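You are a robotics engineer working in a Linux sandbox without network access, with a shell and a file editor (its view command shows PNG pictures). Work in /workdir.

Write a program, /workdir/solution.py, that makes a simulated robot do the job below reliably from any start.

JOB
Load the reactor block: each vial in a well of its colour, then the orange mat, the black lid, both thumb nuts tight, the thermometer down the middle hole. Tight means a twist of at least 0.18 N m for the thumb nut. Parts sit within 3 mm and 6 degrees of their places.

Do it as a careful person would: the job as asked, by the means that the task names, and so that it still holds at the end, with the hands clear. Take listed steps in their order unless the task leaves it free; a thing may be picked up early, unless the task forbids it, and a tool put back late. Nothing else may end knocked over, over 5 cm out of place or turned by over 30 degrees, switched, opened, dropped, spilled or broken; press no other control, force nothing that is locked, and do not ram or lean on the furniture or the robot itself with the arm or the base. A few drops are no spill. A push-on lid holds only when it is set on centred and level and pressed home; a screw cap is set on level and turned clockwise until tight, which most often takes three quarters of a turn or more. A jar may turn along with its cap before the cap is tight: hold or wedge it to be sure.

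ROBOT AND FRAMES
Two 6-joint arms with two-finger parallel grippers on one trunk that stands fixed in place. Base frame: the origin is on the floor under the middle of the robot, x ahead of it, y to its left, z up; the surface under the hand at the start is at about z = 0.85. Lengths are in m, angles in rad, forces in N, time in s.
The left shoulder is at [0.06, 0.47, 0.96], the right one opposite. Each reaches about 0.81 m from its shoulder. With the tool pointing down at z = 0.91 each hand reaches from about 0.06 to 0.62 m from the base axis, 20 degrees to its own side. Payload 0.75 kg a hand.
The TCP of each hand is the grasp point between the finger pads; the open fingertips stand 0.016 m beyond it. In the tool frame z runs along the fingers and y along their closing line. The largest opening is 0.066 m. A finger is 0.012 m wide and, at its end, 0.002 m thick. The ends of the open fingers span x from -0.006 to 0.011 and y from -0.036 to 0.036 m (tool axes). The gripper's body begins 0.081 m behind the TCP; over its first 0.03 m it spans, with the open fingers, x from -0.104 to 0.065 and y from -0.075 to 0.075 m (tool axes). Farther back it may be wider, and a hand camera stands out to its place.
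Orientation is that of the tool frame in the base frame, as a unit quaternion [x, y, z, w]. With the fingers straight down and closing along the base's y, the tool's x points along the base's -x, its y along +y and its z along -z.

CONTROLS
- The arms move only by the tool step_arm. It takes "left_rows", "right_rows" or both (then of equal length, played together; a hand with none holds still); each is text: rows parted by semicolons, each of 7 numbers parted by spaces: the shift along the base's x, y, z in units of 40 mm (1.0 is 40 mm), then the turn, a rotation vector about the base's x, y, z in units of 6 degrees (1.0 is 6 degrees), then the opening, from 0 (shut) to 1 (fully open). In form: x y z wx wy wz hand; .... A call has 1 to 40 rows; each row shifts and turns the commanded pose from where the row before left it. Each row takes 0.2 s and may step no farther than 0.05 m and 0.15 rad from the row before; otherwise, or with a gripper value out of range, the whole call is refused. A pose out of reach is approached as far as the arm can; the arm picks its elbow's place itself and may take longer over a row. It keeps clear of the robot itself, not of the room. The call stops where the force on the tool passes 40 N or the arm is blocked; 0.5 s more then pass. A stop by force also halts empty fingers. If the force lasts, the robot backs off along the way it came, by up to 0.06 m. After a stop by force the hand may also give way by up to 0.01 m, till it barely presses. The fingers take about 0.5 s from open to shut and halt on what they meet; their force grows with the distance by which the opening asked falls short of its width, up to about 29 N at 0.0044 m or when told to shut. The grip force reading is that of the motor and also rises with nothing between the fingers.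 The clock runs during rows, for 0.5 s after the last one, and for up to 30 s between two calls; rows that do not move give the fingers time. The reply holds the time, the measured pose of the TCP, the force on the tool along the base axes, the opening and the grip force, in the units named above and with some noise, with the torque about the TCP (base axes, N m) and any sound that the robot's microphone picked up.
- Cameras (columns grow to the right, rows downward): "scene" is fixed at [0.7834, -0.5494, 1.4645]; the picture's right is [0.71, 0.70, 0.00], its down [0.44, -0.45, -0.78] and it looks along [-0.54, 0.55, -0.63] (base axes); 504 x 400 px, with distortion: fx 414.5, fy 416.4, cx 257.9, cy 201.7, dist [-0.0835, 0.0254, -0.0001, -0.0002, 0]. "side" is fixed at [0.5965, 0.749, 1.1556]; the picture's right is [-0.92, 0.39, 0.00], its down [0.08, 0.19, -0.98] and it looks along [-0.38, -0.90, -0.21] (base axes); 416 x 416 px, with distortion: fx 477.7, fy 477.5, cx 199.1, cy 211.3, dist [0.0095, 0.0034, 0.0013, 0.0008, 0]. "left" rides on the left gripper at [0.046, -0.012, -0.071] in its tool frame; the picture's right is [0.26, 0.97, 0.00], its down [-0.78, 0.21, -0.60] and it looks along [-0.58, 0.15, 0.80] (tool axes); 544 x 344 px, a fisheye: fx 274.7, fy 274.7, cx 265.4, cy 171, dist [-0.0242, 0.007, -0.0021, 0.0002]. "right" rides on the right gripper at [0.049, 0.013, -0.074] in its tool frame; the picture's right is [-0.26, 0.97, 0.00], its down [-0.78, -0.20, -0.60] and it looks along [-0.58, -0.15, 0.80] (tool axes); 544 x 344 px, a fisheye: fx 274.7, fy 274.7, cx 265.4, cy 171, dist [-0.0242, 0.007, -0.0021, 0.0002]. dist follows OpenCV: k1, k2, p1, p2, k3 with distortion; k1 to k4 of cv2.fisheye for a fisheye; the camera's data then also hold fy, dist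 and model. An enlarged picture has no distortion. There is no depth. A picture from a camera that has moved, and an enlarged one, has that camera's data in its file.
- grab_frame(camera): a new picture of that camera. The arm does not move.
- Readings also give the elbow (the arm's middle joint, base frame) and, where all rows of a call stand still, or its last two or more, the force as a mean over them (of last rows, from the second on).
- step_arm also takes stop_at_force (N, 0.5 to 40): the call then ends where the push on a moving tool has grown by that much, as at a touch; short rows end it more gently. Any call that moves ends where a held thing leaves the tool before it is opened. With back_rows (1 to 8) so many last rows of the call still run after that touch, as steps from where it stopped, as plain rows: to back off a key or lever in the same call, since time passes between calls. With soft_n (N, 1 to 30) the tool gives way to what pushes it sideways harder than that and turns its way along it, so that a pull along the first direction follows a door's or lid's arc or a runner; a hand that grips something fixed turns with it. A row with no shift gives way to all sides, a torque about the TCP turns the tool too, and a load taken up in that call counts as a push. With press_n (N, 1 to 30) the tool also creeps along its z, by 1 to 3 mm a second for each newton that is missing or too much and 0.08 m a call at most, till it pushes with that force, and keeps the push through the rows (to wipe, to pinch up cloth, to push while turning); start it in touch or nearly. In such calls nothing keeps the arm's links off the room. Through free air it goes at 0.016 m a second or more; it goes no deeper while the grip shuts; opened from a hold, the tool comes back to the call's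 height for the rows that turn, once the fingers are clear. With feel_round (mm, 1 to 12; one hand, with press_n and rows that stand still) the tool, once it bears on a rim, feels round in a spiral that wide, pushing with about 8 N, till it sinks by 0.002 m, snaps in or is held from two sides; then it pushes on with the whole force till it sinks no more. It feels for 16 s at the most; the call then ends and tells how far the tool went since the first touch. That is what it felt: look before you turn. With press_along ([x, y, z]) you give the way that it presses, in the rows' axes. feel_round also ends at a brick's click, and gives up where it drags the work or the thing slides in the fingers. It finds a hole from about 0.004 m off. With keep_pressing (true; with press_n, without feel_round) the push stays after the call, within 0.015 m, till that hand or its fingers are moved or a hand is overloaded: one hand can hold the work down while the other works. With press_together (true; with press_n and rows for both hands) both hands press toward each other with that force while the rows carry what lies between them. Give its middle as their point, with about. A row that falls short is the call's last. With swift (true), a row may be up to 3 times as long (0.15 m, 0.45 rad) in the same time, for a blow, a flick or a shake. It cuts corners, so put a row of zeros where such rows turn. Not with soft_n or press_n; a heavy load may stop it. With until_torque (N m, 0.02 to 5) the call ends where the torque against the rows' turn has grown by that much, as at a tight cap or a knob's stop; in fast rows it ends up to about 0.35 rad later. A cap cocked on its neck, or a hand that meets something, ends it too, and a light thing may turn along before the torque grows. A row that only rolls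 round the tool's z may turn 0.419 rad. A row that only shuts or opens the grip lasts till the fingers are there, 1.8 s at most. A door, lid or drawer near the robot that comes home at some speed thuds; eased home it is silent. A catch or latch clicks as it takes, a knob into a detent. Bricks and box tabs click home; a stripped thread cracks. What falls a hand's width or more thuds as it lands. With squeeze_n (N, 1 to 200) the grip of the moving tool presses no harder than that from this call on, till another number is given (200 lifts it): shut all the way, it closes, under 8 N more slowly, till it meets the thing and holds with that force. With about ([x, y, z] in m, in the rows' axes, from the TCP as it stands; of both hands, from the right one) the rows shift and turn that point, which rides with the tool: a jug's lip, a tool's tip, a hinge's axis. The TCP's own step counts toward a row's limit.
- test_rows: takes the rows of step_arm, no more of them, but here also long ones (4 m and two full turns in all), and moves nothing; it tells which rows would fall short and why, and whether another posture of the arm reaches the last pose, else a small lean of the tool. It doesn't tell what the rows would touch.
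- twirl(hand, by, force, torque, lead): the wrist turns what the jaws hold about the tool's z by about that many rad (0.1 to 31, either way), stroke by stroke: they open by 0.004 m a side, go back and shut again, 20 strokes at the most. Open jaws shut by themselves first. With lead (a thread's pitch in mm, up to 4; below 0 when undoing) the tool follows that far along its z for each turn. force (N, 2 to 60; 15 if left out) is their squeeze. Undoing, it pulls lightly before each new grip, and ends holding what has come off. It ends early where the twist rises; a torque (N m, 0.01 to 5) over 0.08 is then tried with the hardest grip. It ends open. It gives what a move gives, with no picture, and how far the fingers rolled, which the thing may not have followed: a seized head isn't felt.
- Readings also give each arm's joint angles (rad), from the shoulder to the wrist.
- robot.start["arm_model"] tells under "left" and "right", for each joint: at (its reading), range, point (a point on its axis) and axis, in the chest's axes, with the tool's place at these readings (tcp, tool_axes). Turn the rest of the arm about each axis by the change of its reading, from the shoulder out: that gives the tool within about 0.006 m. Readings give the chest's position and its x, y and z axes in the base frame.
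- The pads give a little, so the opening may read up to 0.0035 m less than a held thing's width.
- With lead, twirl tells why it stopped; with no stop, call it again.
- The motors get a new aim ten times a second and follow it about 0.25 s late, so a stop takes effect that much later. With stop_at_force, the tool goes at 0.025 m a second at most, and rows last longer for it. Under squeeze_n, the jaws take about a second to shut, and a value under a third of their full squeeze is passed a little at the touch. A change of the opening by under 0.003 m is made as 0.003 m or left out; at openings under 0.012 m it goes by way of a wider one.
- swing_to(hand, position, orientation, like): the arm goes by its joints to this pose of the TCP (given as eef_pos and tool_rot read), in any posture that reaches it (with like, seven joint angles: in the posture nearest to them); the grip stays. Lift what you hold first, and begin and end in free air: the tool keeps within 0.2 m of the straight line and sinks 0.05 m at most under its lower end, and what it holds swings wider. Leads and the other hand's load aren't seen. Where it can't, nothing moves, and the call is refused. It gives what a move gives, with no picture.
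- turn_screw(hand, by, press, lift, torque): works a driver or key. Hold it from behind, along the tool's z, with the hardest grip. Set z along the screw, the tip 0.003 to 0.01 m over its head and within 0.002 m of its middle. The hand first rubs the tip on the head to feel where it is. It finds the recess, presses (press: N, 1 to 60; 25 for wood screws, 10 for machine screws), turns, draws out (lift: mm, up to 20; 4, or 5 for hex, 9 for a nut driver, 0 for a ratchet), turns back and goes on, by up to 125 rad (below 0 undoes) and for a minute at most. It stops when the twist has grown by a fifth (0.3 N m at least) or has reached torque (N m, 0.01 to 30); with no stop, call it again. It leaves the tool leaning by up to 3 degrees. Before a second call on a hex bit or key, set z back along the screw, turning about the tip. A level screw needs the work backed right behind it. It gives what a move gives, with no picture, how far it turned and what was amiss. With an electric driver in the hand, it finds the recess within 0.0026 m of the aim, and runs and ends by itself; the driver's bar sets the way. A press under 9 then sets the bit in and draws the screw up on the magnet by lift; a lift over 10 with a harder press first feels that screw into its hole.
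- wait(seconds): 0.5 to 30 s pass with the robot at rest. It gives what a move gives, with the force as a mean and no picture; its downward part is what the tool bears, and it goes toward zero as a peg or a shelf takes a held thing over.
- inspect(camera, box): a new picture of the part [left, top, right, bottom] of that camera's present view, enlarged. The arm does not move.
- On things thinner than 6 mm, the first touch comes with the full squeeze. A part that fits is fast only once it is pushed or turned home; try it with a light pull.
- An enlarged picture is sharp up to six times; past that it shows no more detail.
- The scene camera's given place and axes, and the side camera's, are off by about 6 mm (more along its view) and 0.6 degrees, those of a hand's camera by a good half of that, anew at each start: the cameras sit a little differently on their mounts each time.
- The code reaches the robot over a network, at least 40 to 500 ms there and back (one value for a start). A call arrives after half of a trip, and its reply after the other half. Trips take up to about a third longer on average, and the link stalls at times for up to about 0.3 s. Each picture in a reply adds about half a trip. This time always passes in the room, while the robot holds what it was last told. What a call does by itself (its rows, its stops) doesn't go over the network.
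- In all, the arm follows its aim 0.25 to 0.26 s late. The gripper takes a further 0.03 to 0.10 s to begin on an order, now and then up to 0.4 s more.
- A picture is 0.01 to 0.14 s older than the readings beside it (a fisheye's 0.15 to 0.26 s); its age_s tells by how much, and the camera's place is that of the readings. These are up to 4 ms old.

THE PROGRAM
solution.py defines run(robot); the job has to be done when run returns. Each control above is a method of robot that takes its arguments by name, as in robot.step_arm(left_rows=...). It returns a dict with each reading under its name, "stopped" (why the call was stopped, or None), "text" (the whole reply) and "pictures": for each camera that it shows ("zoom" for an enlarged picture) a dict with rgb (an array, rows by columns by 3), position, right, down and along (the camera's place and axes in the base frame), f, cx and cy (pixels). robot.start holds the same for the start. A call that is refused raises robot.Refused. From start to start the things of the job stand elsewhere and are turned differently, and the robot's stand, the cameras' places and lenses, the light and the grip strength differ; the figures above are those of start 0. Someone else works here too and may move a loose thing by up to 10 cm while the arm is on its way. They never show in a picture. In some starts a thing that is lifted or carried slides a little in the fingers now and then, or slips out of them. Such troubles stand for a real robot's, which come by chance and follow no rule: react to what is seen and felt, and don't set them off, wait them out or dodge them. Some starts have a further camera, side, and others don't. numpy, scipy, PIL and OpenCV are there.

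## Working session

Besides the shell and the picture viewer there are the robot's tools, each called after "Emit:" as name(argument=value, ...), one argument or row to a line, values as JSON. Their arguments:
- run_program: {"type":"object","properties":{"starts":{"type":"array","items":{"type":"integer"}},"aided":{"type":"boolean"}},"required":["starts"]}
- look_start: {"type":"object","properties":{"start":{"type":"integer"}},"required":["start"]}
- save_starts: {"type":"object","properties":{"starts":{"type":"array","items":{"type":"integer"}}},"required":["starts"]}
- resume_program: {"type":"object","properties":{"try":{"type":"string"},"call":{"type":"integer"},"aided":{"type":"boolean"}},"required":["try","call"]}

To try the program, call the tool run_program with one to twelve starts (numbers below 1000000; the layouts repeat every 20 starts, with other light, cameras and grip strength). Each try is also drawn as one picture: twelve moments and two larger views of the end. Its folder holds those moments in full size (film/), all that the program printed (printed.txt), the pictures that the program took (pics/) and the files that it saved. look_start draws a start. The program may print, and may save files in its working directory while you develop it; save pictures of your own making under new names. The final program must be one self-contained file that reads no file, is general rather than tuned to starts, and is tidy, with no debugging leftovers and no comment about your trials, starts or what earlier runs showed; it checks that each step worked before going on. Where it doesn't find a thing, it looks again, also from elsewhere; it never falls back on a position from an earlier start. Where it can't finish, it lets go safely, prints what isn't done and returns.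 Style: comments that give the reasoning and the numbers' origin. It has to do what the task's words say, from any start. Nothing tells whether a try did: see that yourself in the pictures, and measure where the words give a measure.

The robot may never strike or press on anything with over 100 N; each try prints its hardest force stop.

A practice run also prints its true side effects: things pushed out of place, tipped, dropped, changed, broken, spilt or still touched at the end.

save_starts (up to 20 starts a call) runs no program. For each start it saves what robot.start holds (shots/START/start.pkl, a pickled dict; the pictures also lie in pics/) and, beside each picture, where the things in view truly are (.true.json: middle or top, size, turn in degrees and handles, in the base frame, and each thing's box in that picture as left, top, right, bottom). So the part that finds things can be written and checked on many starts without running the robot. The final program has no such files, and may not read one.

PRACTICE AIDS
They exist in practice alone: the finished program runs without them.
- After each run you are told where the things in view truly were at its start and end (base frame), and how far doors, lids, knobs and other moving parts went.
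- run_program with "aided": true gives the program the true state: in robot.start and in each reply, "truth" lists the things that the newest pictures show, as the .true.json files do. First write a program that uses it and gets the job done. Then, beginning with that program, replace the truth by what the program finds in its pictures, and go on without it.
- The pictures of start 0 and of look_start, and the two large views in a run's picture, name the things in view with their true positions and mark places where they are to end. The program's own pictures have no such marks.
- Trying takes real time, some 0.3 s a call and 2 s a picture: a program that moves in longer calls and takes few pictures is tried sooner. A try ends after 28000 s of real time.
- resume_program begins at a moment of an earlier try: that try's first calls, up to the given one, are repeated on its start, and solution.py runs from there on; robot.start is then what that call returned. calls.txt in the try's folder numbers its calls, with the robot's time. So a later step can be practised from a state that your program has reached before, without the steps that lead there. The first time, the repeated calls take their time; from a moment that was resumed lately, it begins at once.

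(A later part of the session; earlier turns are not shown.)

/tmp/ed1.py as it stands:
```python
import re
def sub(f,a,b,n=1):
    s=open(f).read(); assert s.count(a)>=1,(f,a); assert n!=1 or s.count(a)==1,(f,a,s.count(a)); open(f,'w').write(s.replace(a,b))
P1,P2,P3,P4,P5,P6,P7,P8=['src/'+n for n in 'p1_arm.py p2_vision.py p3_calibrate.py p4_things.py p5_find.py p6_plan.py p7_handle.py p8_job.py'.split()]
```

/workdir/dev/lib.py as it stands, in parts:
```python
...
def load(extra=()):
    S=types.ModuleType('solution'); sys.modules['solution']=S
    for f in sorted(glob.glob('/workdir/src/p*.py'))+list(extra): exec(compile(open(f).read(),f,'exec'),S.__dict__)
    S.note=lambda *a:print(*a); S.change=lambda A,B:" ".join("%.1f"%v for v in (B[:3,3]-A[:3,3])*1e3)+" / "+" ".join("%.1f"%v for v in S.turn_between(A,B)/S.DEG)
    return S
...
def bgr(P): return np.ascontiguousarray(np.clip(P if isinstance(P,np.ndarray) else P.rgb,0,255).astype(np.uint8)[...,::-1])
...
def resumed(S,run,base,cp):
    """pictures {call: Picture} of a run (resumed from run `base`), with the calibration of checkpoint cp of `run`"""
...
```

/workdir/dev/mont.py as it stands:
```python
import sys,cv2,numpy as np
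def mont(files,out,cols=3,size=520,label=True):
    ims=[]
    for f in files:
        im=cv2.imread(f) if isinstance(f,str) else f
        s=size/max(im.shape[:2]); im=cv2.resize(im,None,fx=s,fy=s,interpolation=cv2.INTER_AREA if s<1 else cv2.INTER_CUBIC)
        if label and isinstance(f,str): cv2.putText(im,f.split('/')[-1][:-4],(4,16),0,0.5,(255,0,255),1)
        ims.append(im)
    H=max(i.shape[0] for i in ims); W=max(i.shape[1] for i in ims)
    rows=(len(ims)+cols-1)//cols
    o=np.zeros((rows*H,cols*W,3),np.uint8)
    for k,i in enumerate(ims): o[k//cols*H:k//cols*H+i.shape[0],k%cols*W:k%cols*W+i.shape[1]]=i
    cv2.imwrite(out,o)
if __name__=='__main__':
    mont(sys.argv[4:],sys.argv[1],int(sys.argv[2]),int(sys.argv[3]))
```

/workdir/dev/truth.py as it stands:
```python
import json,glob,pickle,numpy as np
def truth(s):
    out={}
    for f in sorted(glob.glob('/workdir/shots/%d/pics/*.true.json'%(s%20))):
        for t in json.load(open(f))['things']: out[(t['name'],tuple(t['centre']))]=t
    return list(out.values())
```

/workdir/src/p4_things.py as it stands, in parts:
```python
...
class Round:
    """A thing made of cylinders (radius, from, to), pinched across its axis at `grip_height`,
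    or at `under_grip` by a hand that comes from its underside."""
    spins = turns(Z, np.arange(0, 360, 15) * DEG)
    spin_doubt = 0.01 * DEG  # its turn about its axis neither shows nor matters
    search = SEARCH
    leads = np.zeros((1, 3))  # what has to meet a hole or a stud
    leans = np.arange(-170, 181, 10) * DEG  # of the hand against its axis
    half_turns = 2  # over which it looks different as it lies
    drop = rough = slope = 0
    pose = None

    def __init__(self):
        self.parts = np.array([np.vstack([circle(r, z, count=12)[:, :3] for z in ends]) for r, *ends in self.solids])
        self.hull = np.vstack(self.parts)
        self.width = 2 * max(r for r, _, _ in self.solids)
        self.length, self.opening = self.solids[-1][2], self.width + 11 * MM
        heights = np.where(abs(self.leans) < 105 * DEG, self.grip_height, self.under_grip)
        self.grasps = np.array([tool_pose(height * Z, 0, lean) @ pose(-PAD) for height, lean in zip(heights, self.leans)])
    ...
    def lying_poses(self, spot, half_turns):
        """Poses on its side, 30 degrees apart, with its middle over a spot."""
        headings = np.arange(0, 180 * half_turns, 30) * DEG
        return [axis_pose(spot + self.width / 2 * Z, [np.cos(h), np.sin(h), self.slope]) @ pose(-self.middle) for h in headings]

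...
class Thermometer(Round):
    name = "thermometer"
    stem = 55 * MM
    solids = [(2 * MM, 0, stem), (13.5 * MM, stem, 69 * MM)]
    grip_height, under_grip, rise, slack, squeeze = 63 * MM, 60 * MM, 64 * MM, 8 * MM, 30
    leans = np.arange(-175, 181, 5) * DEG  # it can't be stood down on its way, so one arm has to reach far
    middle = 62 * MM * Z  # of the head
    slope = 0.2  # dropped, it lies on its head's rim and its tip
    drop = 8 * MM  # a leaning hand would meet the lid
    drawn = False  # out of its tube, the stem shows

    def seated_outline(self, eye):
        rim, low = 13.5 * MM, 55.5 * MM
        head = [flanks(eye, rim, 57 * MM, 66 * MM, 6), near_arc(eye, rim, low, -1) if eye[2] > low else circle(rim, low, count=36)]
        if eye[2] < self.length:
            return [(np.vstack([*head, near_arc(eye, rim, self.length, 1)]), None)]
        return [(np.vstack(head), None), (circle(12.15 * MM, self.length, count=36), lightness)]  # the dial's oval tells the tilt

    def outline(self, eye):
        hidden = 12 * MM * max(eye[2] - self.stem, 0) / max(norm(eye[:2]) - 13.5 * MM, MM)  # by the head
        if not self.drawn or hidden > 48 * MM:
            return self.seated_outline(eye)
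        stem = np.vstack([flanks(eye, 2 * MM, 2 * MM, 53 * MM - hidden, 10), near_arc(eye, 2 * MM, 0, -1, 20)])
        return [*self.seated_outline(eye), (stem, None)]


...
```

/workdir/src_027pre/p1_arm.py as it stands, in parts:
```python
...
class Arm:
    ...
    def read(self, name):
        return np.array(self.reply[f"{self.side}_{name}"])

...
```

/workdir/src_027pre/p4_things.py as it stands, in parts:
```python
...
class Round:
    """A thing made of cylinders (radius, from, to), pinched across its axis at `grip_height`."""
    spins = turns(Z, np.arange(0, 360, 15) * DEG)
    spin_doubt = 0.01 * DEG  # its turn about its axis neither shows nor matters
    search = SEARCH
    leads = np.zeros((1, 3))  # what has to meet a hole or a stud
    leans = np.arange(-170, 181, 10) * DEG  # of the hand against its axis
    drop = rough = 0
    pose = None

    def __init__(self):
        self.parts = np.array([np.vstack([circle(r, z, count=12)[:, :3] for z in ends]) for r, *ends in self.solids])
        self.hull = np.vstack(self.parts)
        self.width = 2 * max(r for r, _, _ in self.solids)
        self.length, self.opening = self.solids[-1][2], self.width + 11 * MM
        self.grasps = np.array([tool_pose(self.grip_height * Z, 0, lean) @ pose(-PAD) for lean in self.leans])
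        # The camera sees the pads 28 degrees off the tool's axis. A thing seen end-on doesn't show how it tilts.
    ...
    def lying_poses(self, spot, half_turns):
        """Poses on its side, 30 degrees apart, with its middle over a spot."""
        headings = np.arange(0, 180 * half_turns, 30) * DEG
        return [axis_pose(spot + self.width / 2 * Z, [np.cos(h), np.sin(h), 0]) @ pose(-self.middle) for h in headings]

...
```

Emit:
run_program(
  starts=[601,604,606,610,615],
  aided=true,
)

```text
start 601: the program ran to its end; ended at 1018 s after 470 calls; force stops 0; side effects: none; picture: runs/027_start601/film.png
truly, at the start (base frame, m): reactor block middle [0.387, -0.066, 0.891], turned -88.0 degrees; red vial middle [0.324, 0.029, 0.872], turned 47.0 degrees; yellow vial middle [0.274, 0.035, 0.872], turned 23.0 degrees; green vial middle [0.468, 0.296, 0.872], turned 66.0 degrees; blue vial middle [0.469, 0.155, 0.876], turned -90.0 degrees; purple vial middle [0.337, 0.334, 0.872], turned 57.0 degrees; blue vial middle [0.463, 0.041, 0.872], turned -115.0 degrees; purple vial middle [0.427, 0.113, 0.876], turned -90.0 degrees; red vial middle [0.26, 0.19, 0.872], turned 1.0 degrees; yellow vial middle [0.244, 0.281, 0.872], turned -153.0 degrees; green vial middle [0.414, 0.302, 0.872], turned 179.0 degrees; seal mat middle [0.488, -0.109, 0.862], turned -90.0 degrees; reactor lid middle [0.289, -0.111, 0.865], turned -100.0 degrees; thermometer middle [0.469, 0.197, 0.904], turned -90.0 degrees; thumb nut middle [0.248, 0.15, 0.858], turned -91.0 degrees; thumb nut middle [0.366, 0.074, 0.858], turned -92.0 degrees
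truly, at the end (base frame, m): reactor block middle [0.387, -0.066, 0.891], turned -88.0 degrees; red vial middle [0.324, 0.029, 0.872], turned 47.0 degrees; yellow vial middle [0.274, 0.035, 0.872], turned 23.0 degrees; green vial middle [0.468, 0.296, 0.872], turned 66.0 degrees; blue vial middle [0.469, 0.155, 0.876], turned -90.0 degrees; purple vial middle [0.337, 0.334, 0.872], turned 57.0 degrees; blue vial middle [0.373, -0.096, 0.88], turned 131.0 degrees; purple vial middle [0.427, 0.113, 0.876], turned -90.0 degrees; red vial middle [0.26, 0.19, 0.872], turned 1.0 degrees; yellow vial middle [0.244, 0.281, 0.872], turned -153.0 degrees; green vial middle [0.414, 0.302, 0.872], turned 179.0 degrees; seal mat middle [0.488, -0.109, 0.862], turned -90.0 degrees; reactor lid middle [0.289, -0.111, 0.865], turned -100.0 degrees; thermometer middle [0.295, 0.272, 0.864], turned -78.0 degrees; thumb nut middle [0.248, 0.15, 0.858], turned -91.0 degrees; thumb nut middle [0.366, 0.074, 0.858], turned -92.0 degrees
OK flip
OK hold0
OK vial
FAILED hold1 no hand can take the thermometer there

start 604: the program ran to its end; ended at 931 s after 511 calls; force stops 0; side effects: none; picture: runs/027_start604/film.png
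truly, at the start (base frame, m): reactor block middle [0.453, -0.207, 0.891], turned -89.0 degrees; red vial middle [0.412, -0.047, 0.872], turned -109.0 degrees; yellow vial middle [0.374, 0.196, 0.872], turned 13.0 degrees; green vial middle [0.497, 0.151, 0.872], turned -88.0 degrees; blue vial middle [0.294, 0.12, 0.872], turned 134.0 degrees; purple vial middle [0.343, -0.074, 0.872], turned 32.0 degrees; blue vial middle [0.502, 0.187, 0.872], turned 76.0 degrees; purple vial middle [0.294, 0.194, 0.872], turned -145.0 degrees; red vial middle [0.464, 0.175, 0.872], turned -101.0 degrees; yellow vial middle [0.381, 0.154, 0.872], turned 60.0 degrees; green vial middle [0.311, 0.069, 0.872], turned -52.0 degrees; seal mat middle [0.539, -0.164, 0.862], turned -88.0 degrees; reactor lid middle [0.327, -0.245, 0.865], turned -84.0 degrees; thermometer middle [0.519, 0.097, 0.904], turned -90.0 degrees; thumb nut middle [0.531, -0.062, 0.873], turned -107.0 degrees; thumb nut middle [0.366, 0.102, 0.876], turned 70.0 degrees
truly, at the end (base frame, m): reactor block middle [0.453, -0.207, 0.891], turned -89.0 degrees; red vial middle [0.412, -0.047, 0.872], turned -109.0 degrees; yellow vial middle [0.374, 0.196, 0.872], turned 13.0 degrees; green vial middle [0.497, 0.151, 0.872], turned -88.0 degrees; blue vial middle [0.294, 0.12, 0.872], turned 134.0 degrees; purple vial middle [0.343, -0.074, 0.872], turned 32.0 degrees; blue vial middle [0.502, 0.187, 0.872], turned 76.0 degrees; purple vial middle [0.294, 0.194, 0.872], turned -145.0 degrees; red vial middle [0.464, 0.175, 0.872], turned -101.0 degrees; yellow vial middle [0.468, -0.237, 0.88], turned -39.0 degrees; green vial middle [0.311, 0.069, 0.872], turned -52.0 degrees; seal mat middle [0.539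, -0.164, 0.862], turned -88.0 degrees; reactor lid middle [0.327, -0.245, 0.865], turned -84.0 degrees; thermometer middle [0.498, -0.372, 0.863], turned 29.0 degrees; thumb nut middle [0.531, -0.062, 0.873], turned -107.0 degrees; thumb nut middle [0.545, -0.331, 0.862], turned -179.0 degrees
OK flip
OK hold0
OK vial
FAILED hold1 the thermometer has shifted in the fingers

start 606: the program ran to its end; ended at 1159 s after 639 calls; force stops 0; side effects: none; picture: runs/027_start606/film.png
truly, at the start (base frame, m): reactor block middle [0.366, -0.036, 0.891], turned -87.0 degrees; red vial middle [0.465, 0.091, 0.872], turned -174.0 degrees; yellow vial middle [0.297, 0.31, 0.872], turned -36.0 degrees; green vial middle [0.388, 0.109, 0.872], turned 31.0 degrees; blue vial middle [0.342, 0.113, 0.872], turned -160.0 degrees; purple vial middle [0.423, 0.12, 0.872], turned 77.0 degrees; blue vial middle [0.463, 0.301, 0.872], turned 2.0 degrees; purple vial middle [0.247, 0.297, 0.872], turned 72.0 degrees; red vial middle [0.253, 0.167, 0.872], turned 50.0 degrees; yellow vial middle [0.249, 0.213, 0.872], turned 82.0 degrees; green vial middle [0.408, 0.323, 0.872], turned 31.0 degrees; seal mat middle [0.486, -0.043, 0.862], turned -74.0 degrees; reactor lid middle [0.26, -0.017, 0.865], turned -91.0 degrees; thermometer middle [0.469, 0.247, 0.904], turned -90.0 degrees; thumb nut middle [0.264, 0.117, 0.858], turned 21.0 degrees; thumb nut middle [0.352, 0.312, 0.858], turned 144.0 degrees
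truly, at the end (base frame, m): reactor block middle [0.366, -0.036, 0.891], turned -87.0 degrees; red vial middle [0.465, 0.091, 0.872], turned -174.0 degrees; yellow vial middle [0.297, 0.31, 0.872], turned -36.0 degrees; green vial middle [0.384, -0.095, 0.88], turned -19.0 degrees; blue vial middle [0.342, 0.113, 0.872], turned -160.0 degrees; purple vial middle [0.423, 0.12, 0.872], turned 77.0 degrees; blue vial middle [0.463, 0.301, 0.872], turned 2.0 degrees; purple vial middle [0.247, 0.297, 0.872], turned 72.0 degrees; red vial middle [0.253, 0.167, 0.872], turned 50.0 degrees; yellow vial middle [0.249, 0.213, 0.872], turned 82.0 degrees; green vial middle [0.408, 0.323, 0.872], turned 31.0 degrees; seal mat middle [0.486, -0.043, 0.862], turned -74.0 degrees; reactor lid middle [0.26, -0.017, 0.865], turned -91.0 degrees; thermometer middle [0.223, 0.509, 0.864], turned 31.0 degrees; thumb nut middle [0.264, 0.117, 0.858], turned 21.0 degrees; thumb nut middle [0.352, 0.312, 0.858], turned 144.0 degrees
OK flip
OK hold0
OK vial
FAILED hold1 the thermometer isn't where it was

start 610: the program ran to its end; ended at 870 s after 445 calls; force stops 0; side effects: none; picture: runs/027_start610/film.png
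truly, at the start (base frame, m): reactor block middle [0.42, -0.212, 0.891], turned -92.0 degrees; red vial middle [0.435, -0.037, 0.876], turned -90.0 degrees; yellow vial middle [0.466, 0.147, 0.872], turned -141.0 degrees; green vial middle [0.308, -0.024, 0.872], turned 94.0 degrees; blue vial middle [0.289, -0.075, 0.872], turned 101.0 degrees; purple vial middle [0.317, 0.078, 0.872], turned 64.0 degrees; blue vial middle [0.338, 0.127, 0.872], turned -93.0 degrees; purple vial middle [0.427, 0.1, 0.872], turned -132.0 degrees; red vial middle [0.368, -0.07, 0.872], turned 166.0 degrees; yellow vial middle [0.377, 0.111, 0.872], turned 134.0 degrees; green vial middle [0.413, -0.071, 0.872], turned 51.0 degrees; seal mat middle [0.555, -0.212, 0.862], turned -86.0 degrees; reactor lid middle [0.332, -0.216, 0.865], turned -96.0 degrees; thermometer middle [0.519, 0.047, 0.904], turned -90.0 degrees; thumb nut middle [0.306, 0.038, 0.858], turned 89.0 degrees; thumb nut middle [0.528, -0.005, 0.876], turned -155.0 degrees
truly, at the end (base frame, m): reactor block middle [0.42, -0.212, 0.891], turned -92.0 degrees; red vial middle [0.373, -0.019, 0.89], turned -82.0 degrees; yellow vial middle [0.466, 0.147, 0.872], turned -141.0 degrees; green vial middle [0.308, -0.024, 0.872], turned 94.0 degrees; blue vial middle [0.289, -0.075, 0.872], turned 101.0 degrees; purple vial middle [0.317, 0.078, 0.872], turned 64.0 degrees; blue vial middle [0.437, -0.153, 0.88], turned 38.0 degrees; purple vial middle [0.427, 0.1, 0.872], turned -132.0 degrees; red vial middle [0.368, -0.07, 0.872], turned 166.0 degrees; yellow vial middle [0.377, 0.111, 0.872], turned 134.0 degrees; green vial middle [0.413, -0.071, 0.872], turned 51.0 degrees; seal mat middle [0.555, -0.212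, 0.862], turned -86.0 degrees; reactor lid middle [0.332, -0.216, 0.865], turned -96.0 degrees; thermometer middle [0.324, -0.271, 0.883], turned -156.0 degrees; thumb nut middle [0.306, 0.038, 0.858], turned 89.0 degrees; thumb nut middle [0.528, -0.005, 0.876], turned -155.0 degrees
FAILED flip no hand can take the red vial there
OK hold0
OK vial
FAILED hold1 the thermometer isn't where it was

start 615: the program ran to its end; ended at 678 s after 379 calls; force stops 0; side effects: none; picture: runs/027_start615/film.png
truly, at the start (base frame, m): reactor block middle [0.397, -0.138, 0.891], turned -84.0 degrees; red vial middle [0.372, 0.246, 0.872], turned 180.0 degrees; yellow vial middle [0.443, 0.25, 0.872], turned 75.0 degrees; green vial middle [0.42, 0.215, 0.872], turned 178.0 degrees; blue vial middle [0.247, 0.224, 0.872], turned -31.0 degrees; purple vial middle [0.471, 0.214, 0.872], turned 65.0 degrees; blue vial middle [0.313, 0.007, 0.872], turned -167.0 degrees; purple vial middle [0.317, 0.198, 0.872], turned 142.0 degrees; red vial middle [0.248, 0.075, 0.872], turned -78.0 degrees; yellow vial middle [0.375, 0.201, 0.872], turned 99.0 degrees; green vial middle [0.25, -0.011, 0.872], turned -2.0 degrees; seal mat middle [0.497, -0.202, 0.862], turned -96.0 degrees; reactor lid middle [0.286, -0.203, 0.865], turned -105.0 degrees; thermometer middle [0.469, 0.147, 0.904], turned -90.0 degrees; thumb nut middle [0.356, 0.099, 0.876], turned -176.0 degrees; thumb nut middle [0.411, 0.005, 0.858], turned 126.0 degrees
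truly, at the end (base frame, m): reactor block middle [0.396, -0.139, 0.891], turned -84.0 degrees; red vial middle [0.372, 0.246, 0.872], turned 180.0 degrees; yellow vial middle [0.443, 0.25, 0.872], turned 75.0 degrees; green vial middle [0.42, 0.215, 0.872], turned 178.0 degrees; blue vial middle [0.247, 0.224, 0.872], turned -31.0 degrees; purple vial middle [0.286, 0.255, 0.872], turned 86.0 degrees; blue vial middle [0.385, -0.17, 0.88], turned -70.0 degrees; purple vial middle [0.317, 0.198, 0.872], turned 142.0 degrees; red vial middle [0.248, 0.075, 0.872], turned -78.0 degrees; yellow vial middle [0.375, 0.201, 0.872], turned 99.0 degrees; green vial middle [0.27, -0.007, 0.857], turned -83.0 degrees; seal mat middle [0.497, -0.202, 0.862], turned -96.0 degrees; reactor lid middle [0.286, -0.203, 0.865], turned -105.0 degrees; thermometer middle [0.583, -0.125, 0.863], turned -132.0 degrees; thumb nut middle [0.356, 0.099, 0.876], turned -176.0 degrees; thumb nut middle [0.411, 0.005, 0.858], turned 126.0 degrees
OK flip
OK hold0
OK vial
FAILED hold1 the fingers met something beside the thermometer
```

```bash
cd /workdir; for s in 601 604 606 610 615; do echo "== $s"; awk '/DROPPED/{p=1} p' runs/027_start$s/notes.txt | grep -v "^[0-9]* [0-9]*   \|confirm\|plate\|find block\|fits [a-z]* vial\|CHECKP\|block " | sed 's/np.float64//g' | cut -c1-210 | head -42; done
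```

```text
== 601
223 494 DROPPED at [0.311 0.273 0.85 ] [(0.295, 0.272, 0.864, -78, 90)]
311 657 close yellow vial 0.99 1 [0.281 0.034 0.878]
318 672 close yellow vial 1.0 1 [0.251 0.281 0.878]
324 686 close green vial 0.96 1 [0.421 0.301 0.879]
331 705 close blue vial 0.97 -1 [ 0.362 -0.217  0.868]
341 726 close purple vial 0.98 1 [0.344 0.333 0.879]
341 726 thermometer 0.14 0.5 0.6 2.6 / 0.1 -1.0 -0.0
348 741 thermometer 0.29 -0.5 0.7 -0.3 / 0.0 -0.4 0.0
348 741 fits thermometer [(0.68, -1), (0.6, 0), (0.59, -1), (0.4, -1)]
354 764 close thermometer 0.55 -1 [0.373 0.073 0.858]
354 764 fits thumb nut [(0.9, 1), (0.7, 0), (0.53, 0), (0.46, 0)]
360 790 close thumb nut 0.97 1 [0.255 0.149 0.859]
367 805 close thumb nut 0.58 0 [0.327 0.277 0.864]
367 805 FOUND thermometer (array([0.373, 0.073, 0.886]), 179) [(0.295, 0.272, 0.864, -78, 90)]
367 805 FOUND blue vial (array([ 0.362, -0.217,  0.873]), 180) [(0.469, 0.155, 0.876, -90, 0), (0.355, -0.216, 0.872, -23, 180)]
367 805 ===== vial
367 805 route blue vial right to [ 0.354 -0.217  0.857] cost 26.3 3.9 2.9 lean [50, 40]
376 829 check blue vial 1.0 0.8 -0.7 -1.2 / 0.0 0.1 0.0
380 838 grip blue vial 0.0143 17.1 -0.7 -0.7 1.9 / 0.3 -0.8 -0.1
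385 844 load blue vial 1.0 -0.4 -1.0 -0.1 / -0.7 0.6 0.9 pad [0.1 0.1 8.4] 1.0
392 861 load blue vial 1.0 0.1 0.0 -0.3 / -0.0 -0.1 0.0 pad [0.3 0.4 8.4] 1.0
394 866 set down 1.8 -0.3 -0.5 -0.2 / 0.0 0.5 0.4
400 873 check blue vial 1.0 -0.5 -2.6 -0.4 / -0.0 1.0 0.5
400 873 route blue vial right to [ 0.372 -0.217  0.85 ] cost 15.9 2.1 5.8 lean [31, 60]
405 893 check blue vial 1.0 0.5 -0.5 -0.2 / -0.0 0.2 -0.0
409 903 grip blue vial 0.0134 20.6 -0.5 1.1 -1.2 / 0.2 0.6 -0.2
412 906 load blue vial 1.0 0.5 0.8 0.4 / 0.2 0.4 -0.4 pad [ 0.4  0.7 37. ] 1.0
417 918 load blue vial 1.0 0.0 0.0 0.1 / 0.0 -0.2 -0.0 pad [ 0.5  0.8 37.1] 1.0
424 933 set down 3.0 2.0 0.9 1.8 / 0.8 0.2 -0.5
430 940 check blue vial 1.0 1.2 -0.1 1.0 / 0.2 0.3 -0.0
430 940 route blue vial right to goal cost 4.0 0.0 0.0 lean [0, 0]
436 954 check blue vial 1.0 0.4 -1.5 -0.8 / -0.2 -0.3 0.0
441 966 grip blue vial 0.0142 17.5 -0.4 1.4 -1.0 / 0.0 -0.2 0.3
444 970 load blue vial 1.0 0.7 0.4 0.0 / 1.0 0.5 -0.0 pad [-0.3  0.5 36.1] 1.0
449 980 load blue vial 1.0 -0.0 0.1 0.2 / -0.3 0.0 0.0 pad [-0.3  0.6 36.3] 1.0
456 994 rim 0 0.7 -0.4 -0.7 0.7 / -0.2 -0.1 -0.2
464 1007 OK vial
464 1007 ===== hold1
464 1007 TROUBLE no hand can take the thermometer there
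464 1007 FAILED hold1 no hand can take the thermometer there
== 604
226 407 DROPPED at [ 0.536 -0.327  0.85 ] []
306 527 close red vial 1.0 1 [ 0.414 -0.048  0.879]
313 544 close yellow vial 0.92 -1 [0.538 0.234 0.869]
321 558 close blue vial 0.99 1 [0.296 0.12  0.879]
328 575 close purple vial 1.0 -1 [ 0.344 -0.075  0.879]
335 591 close purple vial 1.0 1 [0.296 0.194 0.879]
335 591 thermometer 0.14 -3.2 -0.4 2.7 / 0.8 -0.1 0.0
342 602 thermometer 0.23 0.0 0.1 0.3 / 0.1 -0.0 0.0
342 602 fits thermometer [(0.61, -1), (0.56, -1), (0.47, 0), (0.39, 0)]
348 622 close thermometer 0.54 -1 [0.368 0.102 0.878]
348 622 fits thumb nut [(0.89, 1), (0.68, -1), (0.6, 1), (0.55, -1)]
356 651 close thumb nut 0.95 1 [ 0.533 -0.064  0.876]
363 667 close thumb nut 0.52 1 [0.37  0.102 0.883]
363 667 FOUND thermometer (array([0.368, 0.102, 0.906]), 179) []
363 667 FOUND yellow vial (array([0.376, 0.195, 0.875]), 1) []
363 667 ===== vial
363 667 route yellow vial left to [0.517 0.26  0.857] cost 29.8 3.9 2.9 lean [50, 40]
367 679 check yellow vial 1.0 0.6 -0.9 -0.8 / -0.2 0.2 0.0
370 685 grip yellow vial 0.0138 18.9 0.3 0.8 -0.4 / -0.1 -0.2 0.1
374 689 load yellow vial 1.0 -0.1 0.9 0.1 / 0.5 0.1 -0.5 pad [-0.4 -0.8 10.4] 1.0
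380 701 load yellow vial 1.0 0.1 0.0 -0.2 / -0.2 0.1 0.2 pad [-0.5 -0.5 10.5] 1.0
386 710 set down 2.7 0.9 -1.0 0.8 / -0.9 0.9 0.3
390 715 check yellow vial 1.0 0.3 -0.3 1.0 / 0.4 0.0 0.0
390 715 route yellow vial left to [0.467 0.195 0.857] cost 19.0 0.1 0.0 lean [0, 0]
395 726 check yellow vial 1.0 -0.1 -0.3 0.6 / -0.3 -0.0 0.3
398 731 grip yellow vial 0.0133 17.9 -0.3 -1.4 1.4 / -0.1 -0.2 -0.2
402 735 load yellow vial 1.0 -0.6 0.5 0.2 / -0.0 -0.2 0.2 pad [-0.8 -1.6 39. ] 1.0
407 746 load yellow vial 1.0 -0.0 -0.1 0.1 / -0.0 0.1 0.0 pad [-0.7 -1.7 39. ] 1.0
412 754 set down 3.1 1.5 -0.2 1.2 / -0.1 -0.4 -0.0
416 758 check yellow vial 1.0 1.7 0.1 1.7 / -0.1 -0.0 -0.2
416 758 route yellow vial left to [ 0.307 -0.037  0.85 ] cost 14.6 2.6 4.0 lean [40, 50]
422 776 check yellow vial 1.0 -1.2 0.3 -0.2 / -0.4 0.0 -0.2
426 784 grip yellow vial 0.0135 19.1 -0.2 -1.0 -0.6 / -0.3 -0.1 0.3
430 788 load yellow vial 1.0 0.4 0.4 0.6 / 0.0 0.1 -0.0 pad [ 0.4  0.2 36.6] 1.0
435 798 load yellow vial 1.0 -0.1 -0.0 0.3 / 0.1 0.1 -0.1 pad [ 0.3 -0.1 36.8] 1.0
442 808 set down 2.8 -0.5 -2.4 1.0 / 0.1 -0.5 -0.2
447 813 check yellow vial 1.0 -0.6 -2.2 0.6 / 0.3 0.2 -0.0
447 813 route yellow vial right to goal cost 4.0 0.0 0.0 lean [0, 0]
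453 829 check yellow vial 0.94 -0.5 -0.8 0.7 / -0.2 -0.1 -0.0
459 840 grip yellow vial 0.0135 20.2 -1.1 -0.3 -1.6 / -0.2 -0.1 -0.2
462 843 load yellow vial 0.97 0.4 -2.0 -0.4 / 1.4 0.3 -0.0 pad [-0.  0. 35.] 0.97
468 855 load yellow vial 1.0 -0.2 0.1 0.6 / -0.3 -0.0 0.0 pad [-0.2 -0.1 35.6] 1.0
== 606
203 374 DROPPED at [0.297 0.385 0.85 ] [(0.223, 0.509, 0.864, 31, 90)]
275 489 close yellow vial 1.0 1 [0.251 0.214 0.878]
281 501 close yellow vial 0.98 1 [0.299 0.312 0.879]
288 513 close green vial 0.87 -1 [0.447 0.387 0.869]
295 528 close blue vial 0.99 1 [0.343 0.114 0.878]
302 540 close purple vial 0.99 1 [0.424 0.12  0.879]
302 540 thermometer 0.13 -0.4 -0.0 -2.5 / 0.7 1.0 0.0
308 551 thermometer 0.23 -1.2 -0.2 1.9 / -0.4 -0.2 -0.0
308 551 fits thermometer [(0.62, -1), (0.61, -1), (0.48, 0), (0.47, 0)]
314 571 close thermometer 0.56 -1 [0.266 0.118 0.858]
314 571 fits thumb nut [(0.84, 1), (0.57, 0), (0.49, 0), (0.44, 0)]
320 595 close thumb nut 0.95 1 [0.354 0.313 0.86 ]
326 606 close thumb nut 0.45 0 [0.474 0.249 0.883]
333 622 close thumb nut 0.31 0 [ 0.223 -0.085  0.869]
340 634 close thumb nut 0.41 0 [ 0.214 -0.112  0.863]
347 650 close thumb nut 0.37 0 [0.28  0.082 0.884]
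414 740 fits thumb nut [(0.8, 1), (0.5, 0), (0.48, 0), (0.47, 0)]
420 771 close thumb nut 0.35 0 [ 0.477 -0.104  0.876]
427 782 close thumb nut 0.45 0 [ 0.46  -0.045  0.878]
433 793 close thumb nut 0.32 0 [ 0.224 -0.039  0.855]
442 811 close thumb nut 0.25 0 [0.442 0.014 0.88 ]
509 900 fits thumb nut [(0.77, 1), (0.53, 0), (0.5, 0), (0.5, 0)]
517 939 close thumb nut 0.29 0 [ 0.217 -0.088  0.868]
524 951 close thumb nut 0.38 0 [ 0.223 -0.108  0.853]
531 967 close thumb nut 0.35 0 [0.291 0.15  0.882]
537 978 close thumb nut 0.35 0 [0.345 0.153 0.883]
537 978 FOUND thermometer (array([0.265, 0.118, 0.886]), 179) [(0.223, 0.509, 0.864, 31, 90)]
537 978 FOUND green vial (array([0.447, 0.387, 0.874]), 179) [(0.445, 0.386, 0.872, -92, 180), (0.408, 0.323, 0.872, 31, 0)]
537 978 ===== vial
537 978 route green vial left to [0.324 0.365 0.857] cost 28.5 5.6 1.7 lean [59, 30]
542 993 check green vial 1.0 -0.2 -1.2 -0.4 / 0.2 -0.2 -0.0
545 999 grip green vial 0.0141 18.4 1.5 0.9 1.6 / 0.0 -0.3 -0.1
548 1002 load green vial 0.98 -0.7 1.6 -0.0 / 0.1 0.3 -0.3 pad [ 0.1 -1.6  9. ] 0.98
553 1012 load green vial 0.98 -0.5 0.3 1.7 / 0.1 -1.3 -0.2 pad [ 0.4 -3.5  8.5] 0.98
557 1019 set down 0.4 -1.2 1.0 -1.6 / 0.6 0.7 -0.3
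561 1023 check green vial 1.0 -1.3 0.1 -1.5 / -0.0 0.7 -0.2
561 1023 route green vial left to [ 0.315 -0.045  0.85 ] cost 17.3 3.5 5.8 lean [29, 60]
567 1042 check green vial 1.0 0.0 -1.1 0.9 / -0.0 -1.0 -0.3
571 1050 grip green vial 0.0135 19.0 -1.4 -0.4 -0.3 / -0.2 0.4 -0.1
576 1055 load green vial 1.0 1.2 0.7 -0.4 / 0.3 1.5 -0.5 pad [ 0.5  0.5 39.3] 1.0
581 1066 load green vial 0.98 -0.0 -0.0 0.1 / 0.0 -0.4 -0.0 pad [ 0.4  0.7 39.4] 0.98
586 1073 set down 2.6 1.1 -2.4 1.8 / 0.1 -0.4 -0.1
== 610
224 441 DROPPED at [ 0.372 -0.388  0.85 ] [(0.324, -0.271, 0.883, -156, 90)]
300 571 close green vial 1.0 1 [ 0.413 -0.073  0.879]
306 583 close green vial 1.0 1 [ 0.309 -0.026  0.88 ]
313 597 close blue vial 0.99 1 [ 0.289 -0.076  0.879]
320 614 close purple vial 1.0 1 [0.319 0.077 0.879]
320 614 thermometer 0.2 2.2 -1.4 1.1 / 0.2 0.1 -0.0
327 626 thermometer 0.33 -0.9 -0.1 0.6 / 1.2 0.2 0.0
327 626 fits thermometer [(0.61, 0), (0.56, -1), (0.54, -1), (0.42, 0)]
334 652 close thermometer 0.4 0 [ 0.33  -0.289  0.887]
344 667 close thermometer 0.71 -1 [ 0.529 -0.008  0.878]
344 667 fits thumb nut [(0.87, 1), (0.56, -1), (0.55, 0), (0.53, 0)]
351 695 close thumb nut 0.93 1 [0.308 0.037 0.86 ]
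360 715 close thumb nut 0.69 1 [ 0.529 -0.006  0.876]
360 715 FOUND thermometer (array([ 0.53 , -0.008,  0.906]), 179) [(0.324, -0.271, 0.883, -156, 90)]
360 715 FOUND red vial (array([ 0.374, -0.021,  0.892]), 1) [(0.373, -0.019, 0.89, -82, 0), (0.368, -0.07, 0.872, 166, 0)]
360 715 ===== vial
360 715 route blue vial left to [0.306 0.003 0.85 ] cost 8.3 0.0 0.1 lean [3, 0]
365 732 check blue vial 0.98 1.1 -1.0 -1.5 / -2.2 -1.2 -0.0
369 740 grip blue vial 0.0134 18.7 -0.7 0.1 -0.3 / -0.6 -0.6 -0.2
373 745 load blue vial 0.97 -0.4 0.4 0.2 / -0.9 -1.4 0.0 pad [-0.3 -0.4 36.9] 0.97
378 756 load blue vial 1.0 0.0 0.0 -0.5 / -0.2 -0.3 -0.0 pad [-0.1 -0.6 36.4] 1.0
383 765 set down 3.1 -0.1 1.0 1.3 / -0.1 0.1 0.3
387 769 check blue vial 1.0 -0.2 1.1 0.7 / 0.5 0.1 -0.0
387 769 route blue vial right to goal cost 4.2 0.2 0.0 lean [1, 0]
394 786 check blue vial 1.0 1.0 -1.4 1.1 / -0.5 -0.1 -0.0
398 795 grip blue vial 0.0143 18.7 -0.1 -0.2 1.8 / 0.0 -0.3 -0.2
401 798 load blue vial 1.0 0.8 0.3 0.2 / -0.4 0.3 0.0 pad [-0.5  0.6 39. ] 1.0
407 806 load blue vial 1.0 -0.1 -0.0 0.4 / -0.1 0.1 0.0 pad [-0.4  0.5 39.4] 1.0
418 826 rim 0 -3.1 -0.5 -0.4 -3.1 / -0.7 0.9 -0.4
427 839 OK vial
427 839 ===== hold1
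427 839 route thermometer left to [0.318 0.213 0.851] cost 25.2 6.4 2.7 lean [61, 41]
439 861 check thermometer 0.33 -3.1 -0.7 -1.1 / -0.4 0.6 -0.0
439 861 TROUBLE the thermometer isn't where it was
439 861 FAILED hold1 the thermometer isn't where it was
== 615
176 310 DROPPED at [ 0.486 -0.03   0.85 ] [(0.583, -0.125, 0.863, -132, 90)]
253 429 close red vial 1.0 1 [0.369 0.25  0.88 ]
261 442 close yellow vial 0.91 1 [0.374 0.206 0.88 ]
269 455 close green vial 0.91 1 [0.418 0.22  0.88 ]
276 472 close green vial 1.0 1 [ 0.25  -0.007  0.879]
283 488 close blue vial 1.0 1 [0.246 0.227 0.88 ]
290 501 close purple vial 1.0 1 [0.316 0.203 0.879]
297 513 close purple vial 0.98 1 [0.284 0.259 0.87 ]
297 513 thermometer 0.14 -1.4 0.8 1.4 / -0.4 -0.1 0.0
304 525 thermometer 0.2 1.1 1.0 0.8 / 0.6 -0.0 -0.0
304 525 fits thermometer [(0.64, -1), (0.64, -1), (0.42, 0), (0.42, 0)]
314 550 close thermometer 0.54 -1 [0.413 0.009 0.859]
314 550 fits thumb nut [(0.9, 1), (0.5, 0), (0.5, 0), (0.49, 0)]
321 577 close thumb nut 0.92 1 [0.356 0.103 0.879]
327 588 close thumb nut 0.52 0 [0.475 0.154 0.881]
327 588 FOUND thermometer (array([0.412, 0.01 , 0.887]), 178) [(0.583, -0.125, 0.863, -132, 90)]
327 588 FOUND purple vial (array([0.316, 0.203, 0.874]), 0) [(0.286, 0.255, 0.872, 86, 180), (0.317, 0.198, 0.872, 142, 0)]
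327 588 ===== vial
327 588 route blue vial right to goal cost 4.4 0.4 0.0 lean [3, 0]
332 601 check blue vial 0.96 1.1 -2.2 -0.6 / -2.5 -1.0 0.0
338 611 grip blue vial 0.0143 16.6 -0.1 -0.8 1.6 / -0.3 0.6 -0.2
341 614 load blue vial 0.97 -0.6 -1.0 0.6 / 0.7 -0.1 -0.0 pad [ 0.1 -0.2 39.2] 0.97
346 623 load blue vial 1.0 -0.2 0.1 0.5 / -0.3 0.2 0.0 pad [ 0.   0.1 39.7] 1.0
354 634 rim 0 1.1 -0.4 -0.6 1.1 / -0.8 0.3 0.0
363 647 OK vial
363 647 ===== hold1
363 647 route thermometer right to [ 0.399 -0.362  0.851] cost 76.0 28.1 28.9 lean [41, 61]
367 659 check thermometer 0.58 -0.2 1.8 -4.4 / -1.1 0.6 -0.0
373 669 TROUBLE the fingers met something beside the thermometer
373 669 FAILED hold1 the fingers met something beside the thermometer
```

```bash
cd /workdir; cat dev/lib.py | head -90; cat dev/g5.py; ls runs/027_start601 runs/027_start601/pics | head -40
```

```text
import sys,os,pickle,glob,types,time
sys.path[:0]=['/workdir','/workdir/dev']
import numpy as np,cv2
from mont import mont
from truth import truth
np.set_printoptions(precision=2,suppress=True,linewidth=200)
def load(extra=()):
    S=types.ModuleType('solution'); sys.modules['solution']=S
    for f in sorted(glob.glob('/workdir/src/p*.py'))+list(extra): exec(compile(open(f).read(),f,'exec'),S.__dict__)
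    S.note=lambda *a:print(*a); S.change=lambda A,B:" ".join("%.1f"%v for v in (B[:3,3]-A[:3,3])*1e3)+" / "+" ".join("%.1f"%v for v in S.turn_between(A,B)/S.DEG)
    return S
class Shot(dict):
    def __missing__(s,k):
        if k=='rgb' and os.path.exists(s['file']): return cv2.imread(s['file'])[...,::-1].copy()
        raise KeyError(k)
def log(run):
    d='/workdir/runs/'+run; L=pickle.load(open(d+'/log.pkl','rb'))
    F=sorted((f for f in glob.glob(d+'/pics/*.png') if '/000_' not in f),key=lambda f:int(os.path.basename(f).split('_')[0]))
    F=iter(F[max(0,len(F)-sum(len(r['pictures']) for n,k,r in L[1:])):])
    last={}
    for n,k,r in L:
        last.update({a:b for a,b in r.items() if a.startswith(('left_','right_'))}); r.update(last)
    for i,(n,k,r) in enumerate(L):
        for c,p in r['pictures'].items():
            f='%s/pics/000_%s.png'%(d,c) if i==0 else next(F,'')
            r['pictures'][c]=Shot(p,file=f)
    return L
def pictures(S,run,lo=0,hi=10**9,wide=False):
    L=log(run); rob=types.SimpleNamespace(start=L[0][2]); arms={h:S.Arm(rob,h) for h in('left','right')}; out=[]
    for i,(n,k,r) in enumerate(L):
        if 'left_eef_pos' in r:
            for a in arms.values(): a.reply=r
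        for c,p in r['pictures'].items():
            h=k.get('camera',c)
            if h in arms and lo<=i<=hi and not(wide and c=='zoom'): P=S.Picture(arms[h],p); P.i=i; out.append(P)
    return arms,out
def bgr(P): return np.ascontiguousarray(np.clip(P if isinstance(P,np.ndarray) else P.rgb,0,255).astype(np.uint8)[...,::-1])
def dots(im,uv,col=(255,0,255),s=1,r=1):
    for u in np.reshape(uv,(-1,2)):
        if np.all(np.abs(u)<5000): cv2.circle(im,tuple(int(v) for v in np.round(((u+.5)*s-.5)*8)),int(r*8),col,-1,cv2.LINE_AA,3)
    return im
def calibrated(S,run):
    arms,P=pictures(S,run); C=pickle.load(open('/workdir/runs/%s/cal.pkl'%run,'rb'))
    arms['right'].errors,arms['left'].errors=C['err']; P=[p for p in P if p.i>0]
    for p in P: p.locate()
    return arms,P,C
def to_cal(S,C):
    T={t['name']:np.array(t['centre']) for t in C['truth']}
    return S.level_pose(np.array([T['reactor block'],T['thermometer']-[.084,.063,0]]),np.array([C['G'][0][:2,3],C['G'][1][:2,3]]),0)
def commands(S,L,h):
    """per step_arm call of arm h: (index, commanded joint path, read joints, reply)"""
    a=S.Arm(types.SimpleNamespace(start=L[0][2]),h); T=S.tool_pose(L[0][2][h+'_eef_pos'],0); out=[]
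    for i,(n,k,r) in enumerate(L):
        if h+'_rows' in k:
            path=[]
            for row in k[h+'_rows'].split(';'):
                v=np.array(row.split(),float); p=T[:3,3]+v[:3]*.04; T=S.pose(turn=v[3:6]*6*S.DEG)@T; T[:3,3]=p; path.append(a.solve(T))
            a.reply=r; out.append((i,np.array(path),a.solve(a.read_pose()),r))
    return out
def restored(S,run,cp):
    """pictures of a run with the calibration of its checkpoint"""
    st=pickle.load(open('/workdir/runs/%s/cp_%s.pkl'%(run,cp),'rb')); arms,P=pictures(S,run)
    arms['right'].errors,arms['left'].errors=[a['errors'] for a in st['arms']]; P=[p for p in P if p.i>0]
    for p in P: p.locate()
    return st,{p.i:p for p in P}
def drawn(S,p,*items):
    im=bgr(p)
    for (outline,T),col in zip(items,[(255,0,255),(0,255,0),(255,255,0),(0,255,255)]):
        for c,f in outline(S.carry(S.inverse(T),p.eye)):
            if len(c): dots(im,p.project(S.carry(T,c[:,:3])),col,1,1.2)
    return im

def resumed(S,run,base,cp):
    """pictures {call: Picture} of a run (resumed from run `base`), with the calibration of checkpoint cp of `run`"""
    st=pickle.load(open('/workdir/runs/%s/cp_%s.pkl'%(run,cp),'rb')); L=log(run); L0=log(base) if base!=run else L
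    off=int(open('/workdir/runs/%s/base.txt'%run).read()) if os.path.exists('/workdir/runs/%s/base.txt'%run) else 0
    arms={h:S.Arm(types.SimpleNamespace(start=L0[0][2]),h) for h in('right','left')}; P={}
    for a,d in zip(arms.values(),st['arms']): a.errors=d['errors']
    class Lazy(dict):
        def __missing__(s,c):
            n,k,r=L[c-off]; a=arms[k['camera']]; a.reply=r; return S.Picture(a,list(r['pictures'].values())[0])
    return st,Lazy(),[i+off for i,(n,k,r) in enumerate(L) if i and r['pictures']]

def survey(S,run):
    """a Job with the cached calibration of a run, and its survey pictures"""
    arms,P=pictures(S,run,1,110,True); W=P[:20]; C=pickle.load(open('/workdir/dev/cache/%s.pkl'%run,'rb'))
    arms['right'].errors,arms['left'].errors=C['err']
    for p in W: p.locate()
    job=S.Job.__new__(S.Job); S.Bench.__init__(job,[arms['right'],arms['left']]); job.block.pose,job.rack.pose=C['G']; job.block.colours=C['colours']
    return job,W
from lib import *
S=load(); ims=[]; C={}
for a in sys.argv[1:]:
    run,c=a.split(':'); L=C.get(run) or log('026_start'+run if '_' not in run else run); C[run]=L
    lo,hi=(map(int,c.split('-')) if '-' in c else (int(c),int(c)))
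    for i in range(lo,hi+1):
        for c,p in L[i][2]['pictures'].items():
            if L[i][0]!='step_arm':
                im=bgr(p['rgb']); cv2.putText(im,run[-3:]+' '+str(i),(4,24),0,.8,(0,0,255),2); ims.append(im)
sheet(ims,4,420)
runs/027_start601:
calls.txt
cp_found2.pkl
cp_p1.pkl
film
film.png
log.pkl
notes.txt
pics
printed.txt
solution.py

runs/027_start601/pics:
000_left.json
000_left.png
000_right.json
000_right.png
000_scene.json
000_scene.png
000_side.json
000_side.png
006_right.json
006_right.png
013_right.json
013_right.png
019_right.json
019_right.png
025_right.json
025_right.png
029_right.json
029_right.png
034_right.json
034_right.png
038_right.json
038_right.png
043_right.json
043_right.png
049_right.json
049_right.png
054_right.json
```

```bash
cd /workdir; python3 - <<'E'
exec(open('/tmp/ed1.py').read())
sub(P4,"    drop = rough = slope = 0\n","    drop = rough = 0\n")
sub(P4,"[np.cos(h), np.sin(h), self.slope])","[np.cos(h), np.sin(h), 0])")
sub(P4,"    slope = 0.2  # dropped, it lies on its head's rim and its tip\n","")
E
grep -n "def sheet" -A12 dev/*.py | head -20; cat > dev/x3.py <<'E'
from lib import *
S=load(); ims=[]
for run,cs in (('601',[367]),('610',[331,334]),('615',[367])):
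    st,P,calls=resumed(S,'027_start'+run,'027_start'+run,'found2')
    if run=='601': cs=[c for c in calls if 360<c<=367]
    if run=='610': cs=[c for c in calls if 327<c<=334]
    if run=='615': cs=[]
    for c in cs: ims.append(bgr(P[c]))
cv2.imwrite('v/a.png',np.hstack([cv2.resize(i,(440,440)) for i in ims]))
E
cd /workdir; timeout 200 python3 dev/x3.py
```

```text
dev/lib.py:116:def sheet(ims,cols=4,size=480,out='/workdir/v/a.png'):
dev/lib.py-117-    ims=[cv2.resize(i,(size,int(size*i.shape[0]/i.shape[1])),interpolation=cv2.INTER_AREA) for i in ims]; h=max(i.shape[0] for i in ims)
dev/lib.py-118-    ims=[np.pad(i,((0,h-i.shape[0]),(0,0),(0,0))) for i in ims]; ims+=[0*ims[0]]*(-len(ims)%cols)
dev/lib.py-119-    cv2.imwrite(out,np.vstack([np.hstack(ims[k:k+cols]) for k in range(0,len(ims),cols)]))
```

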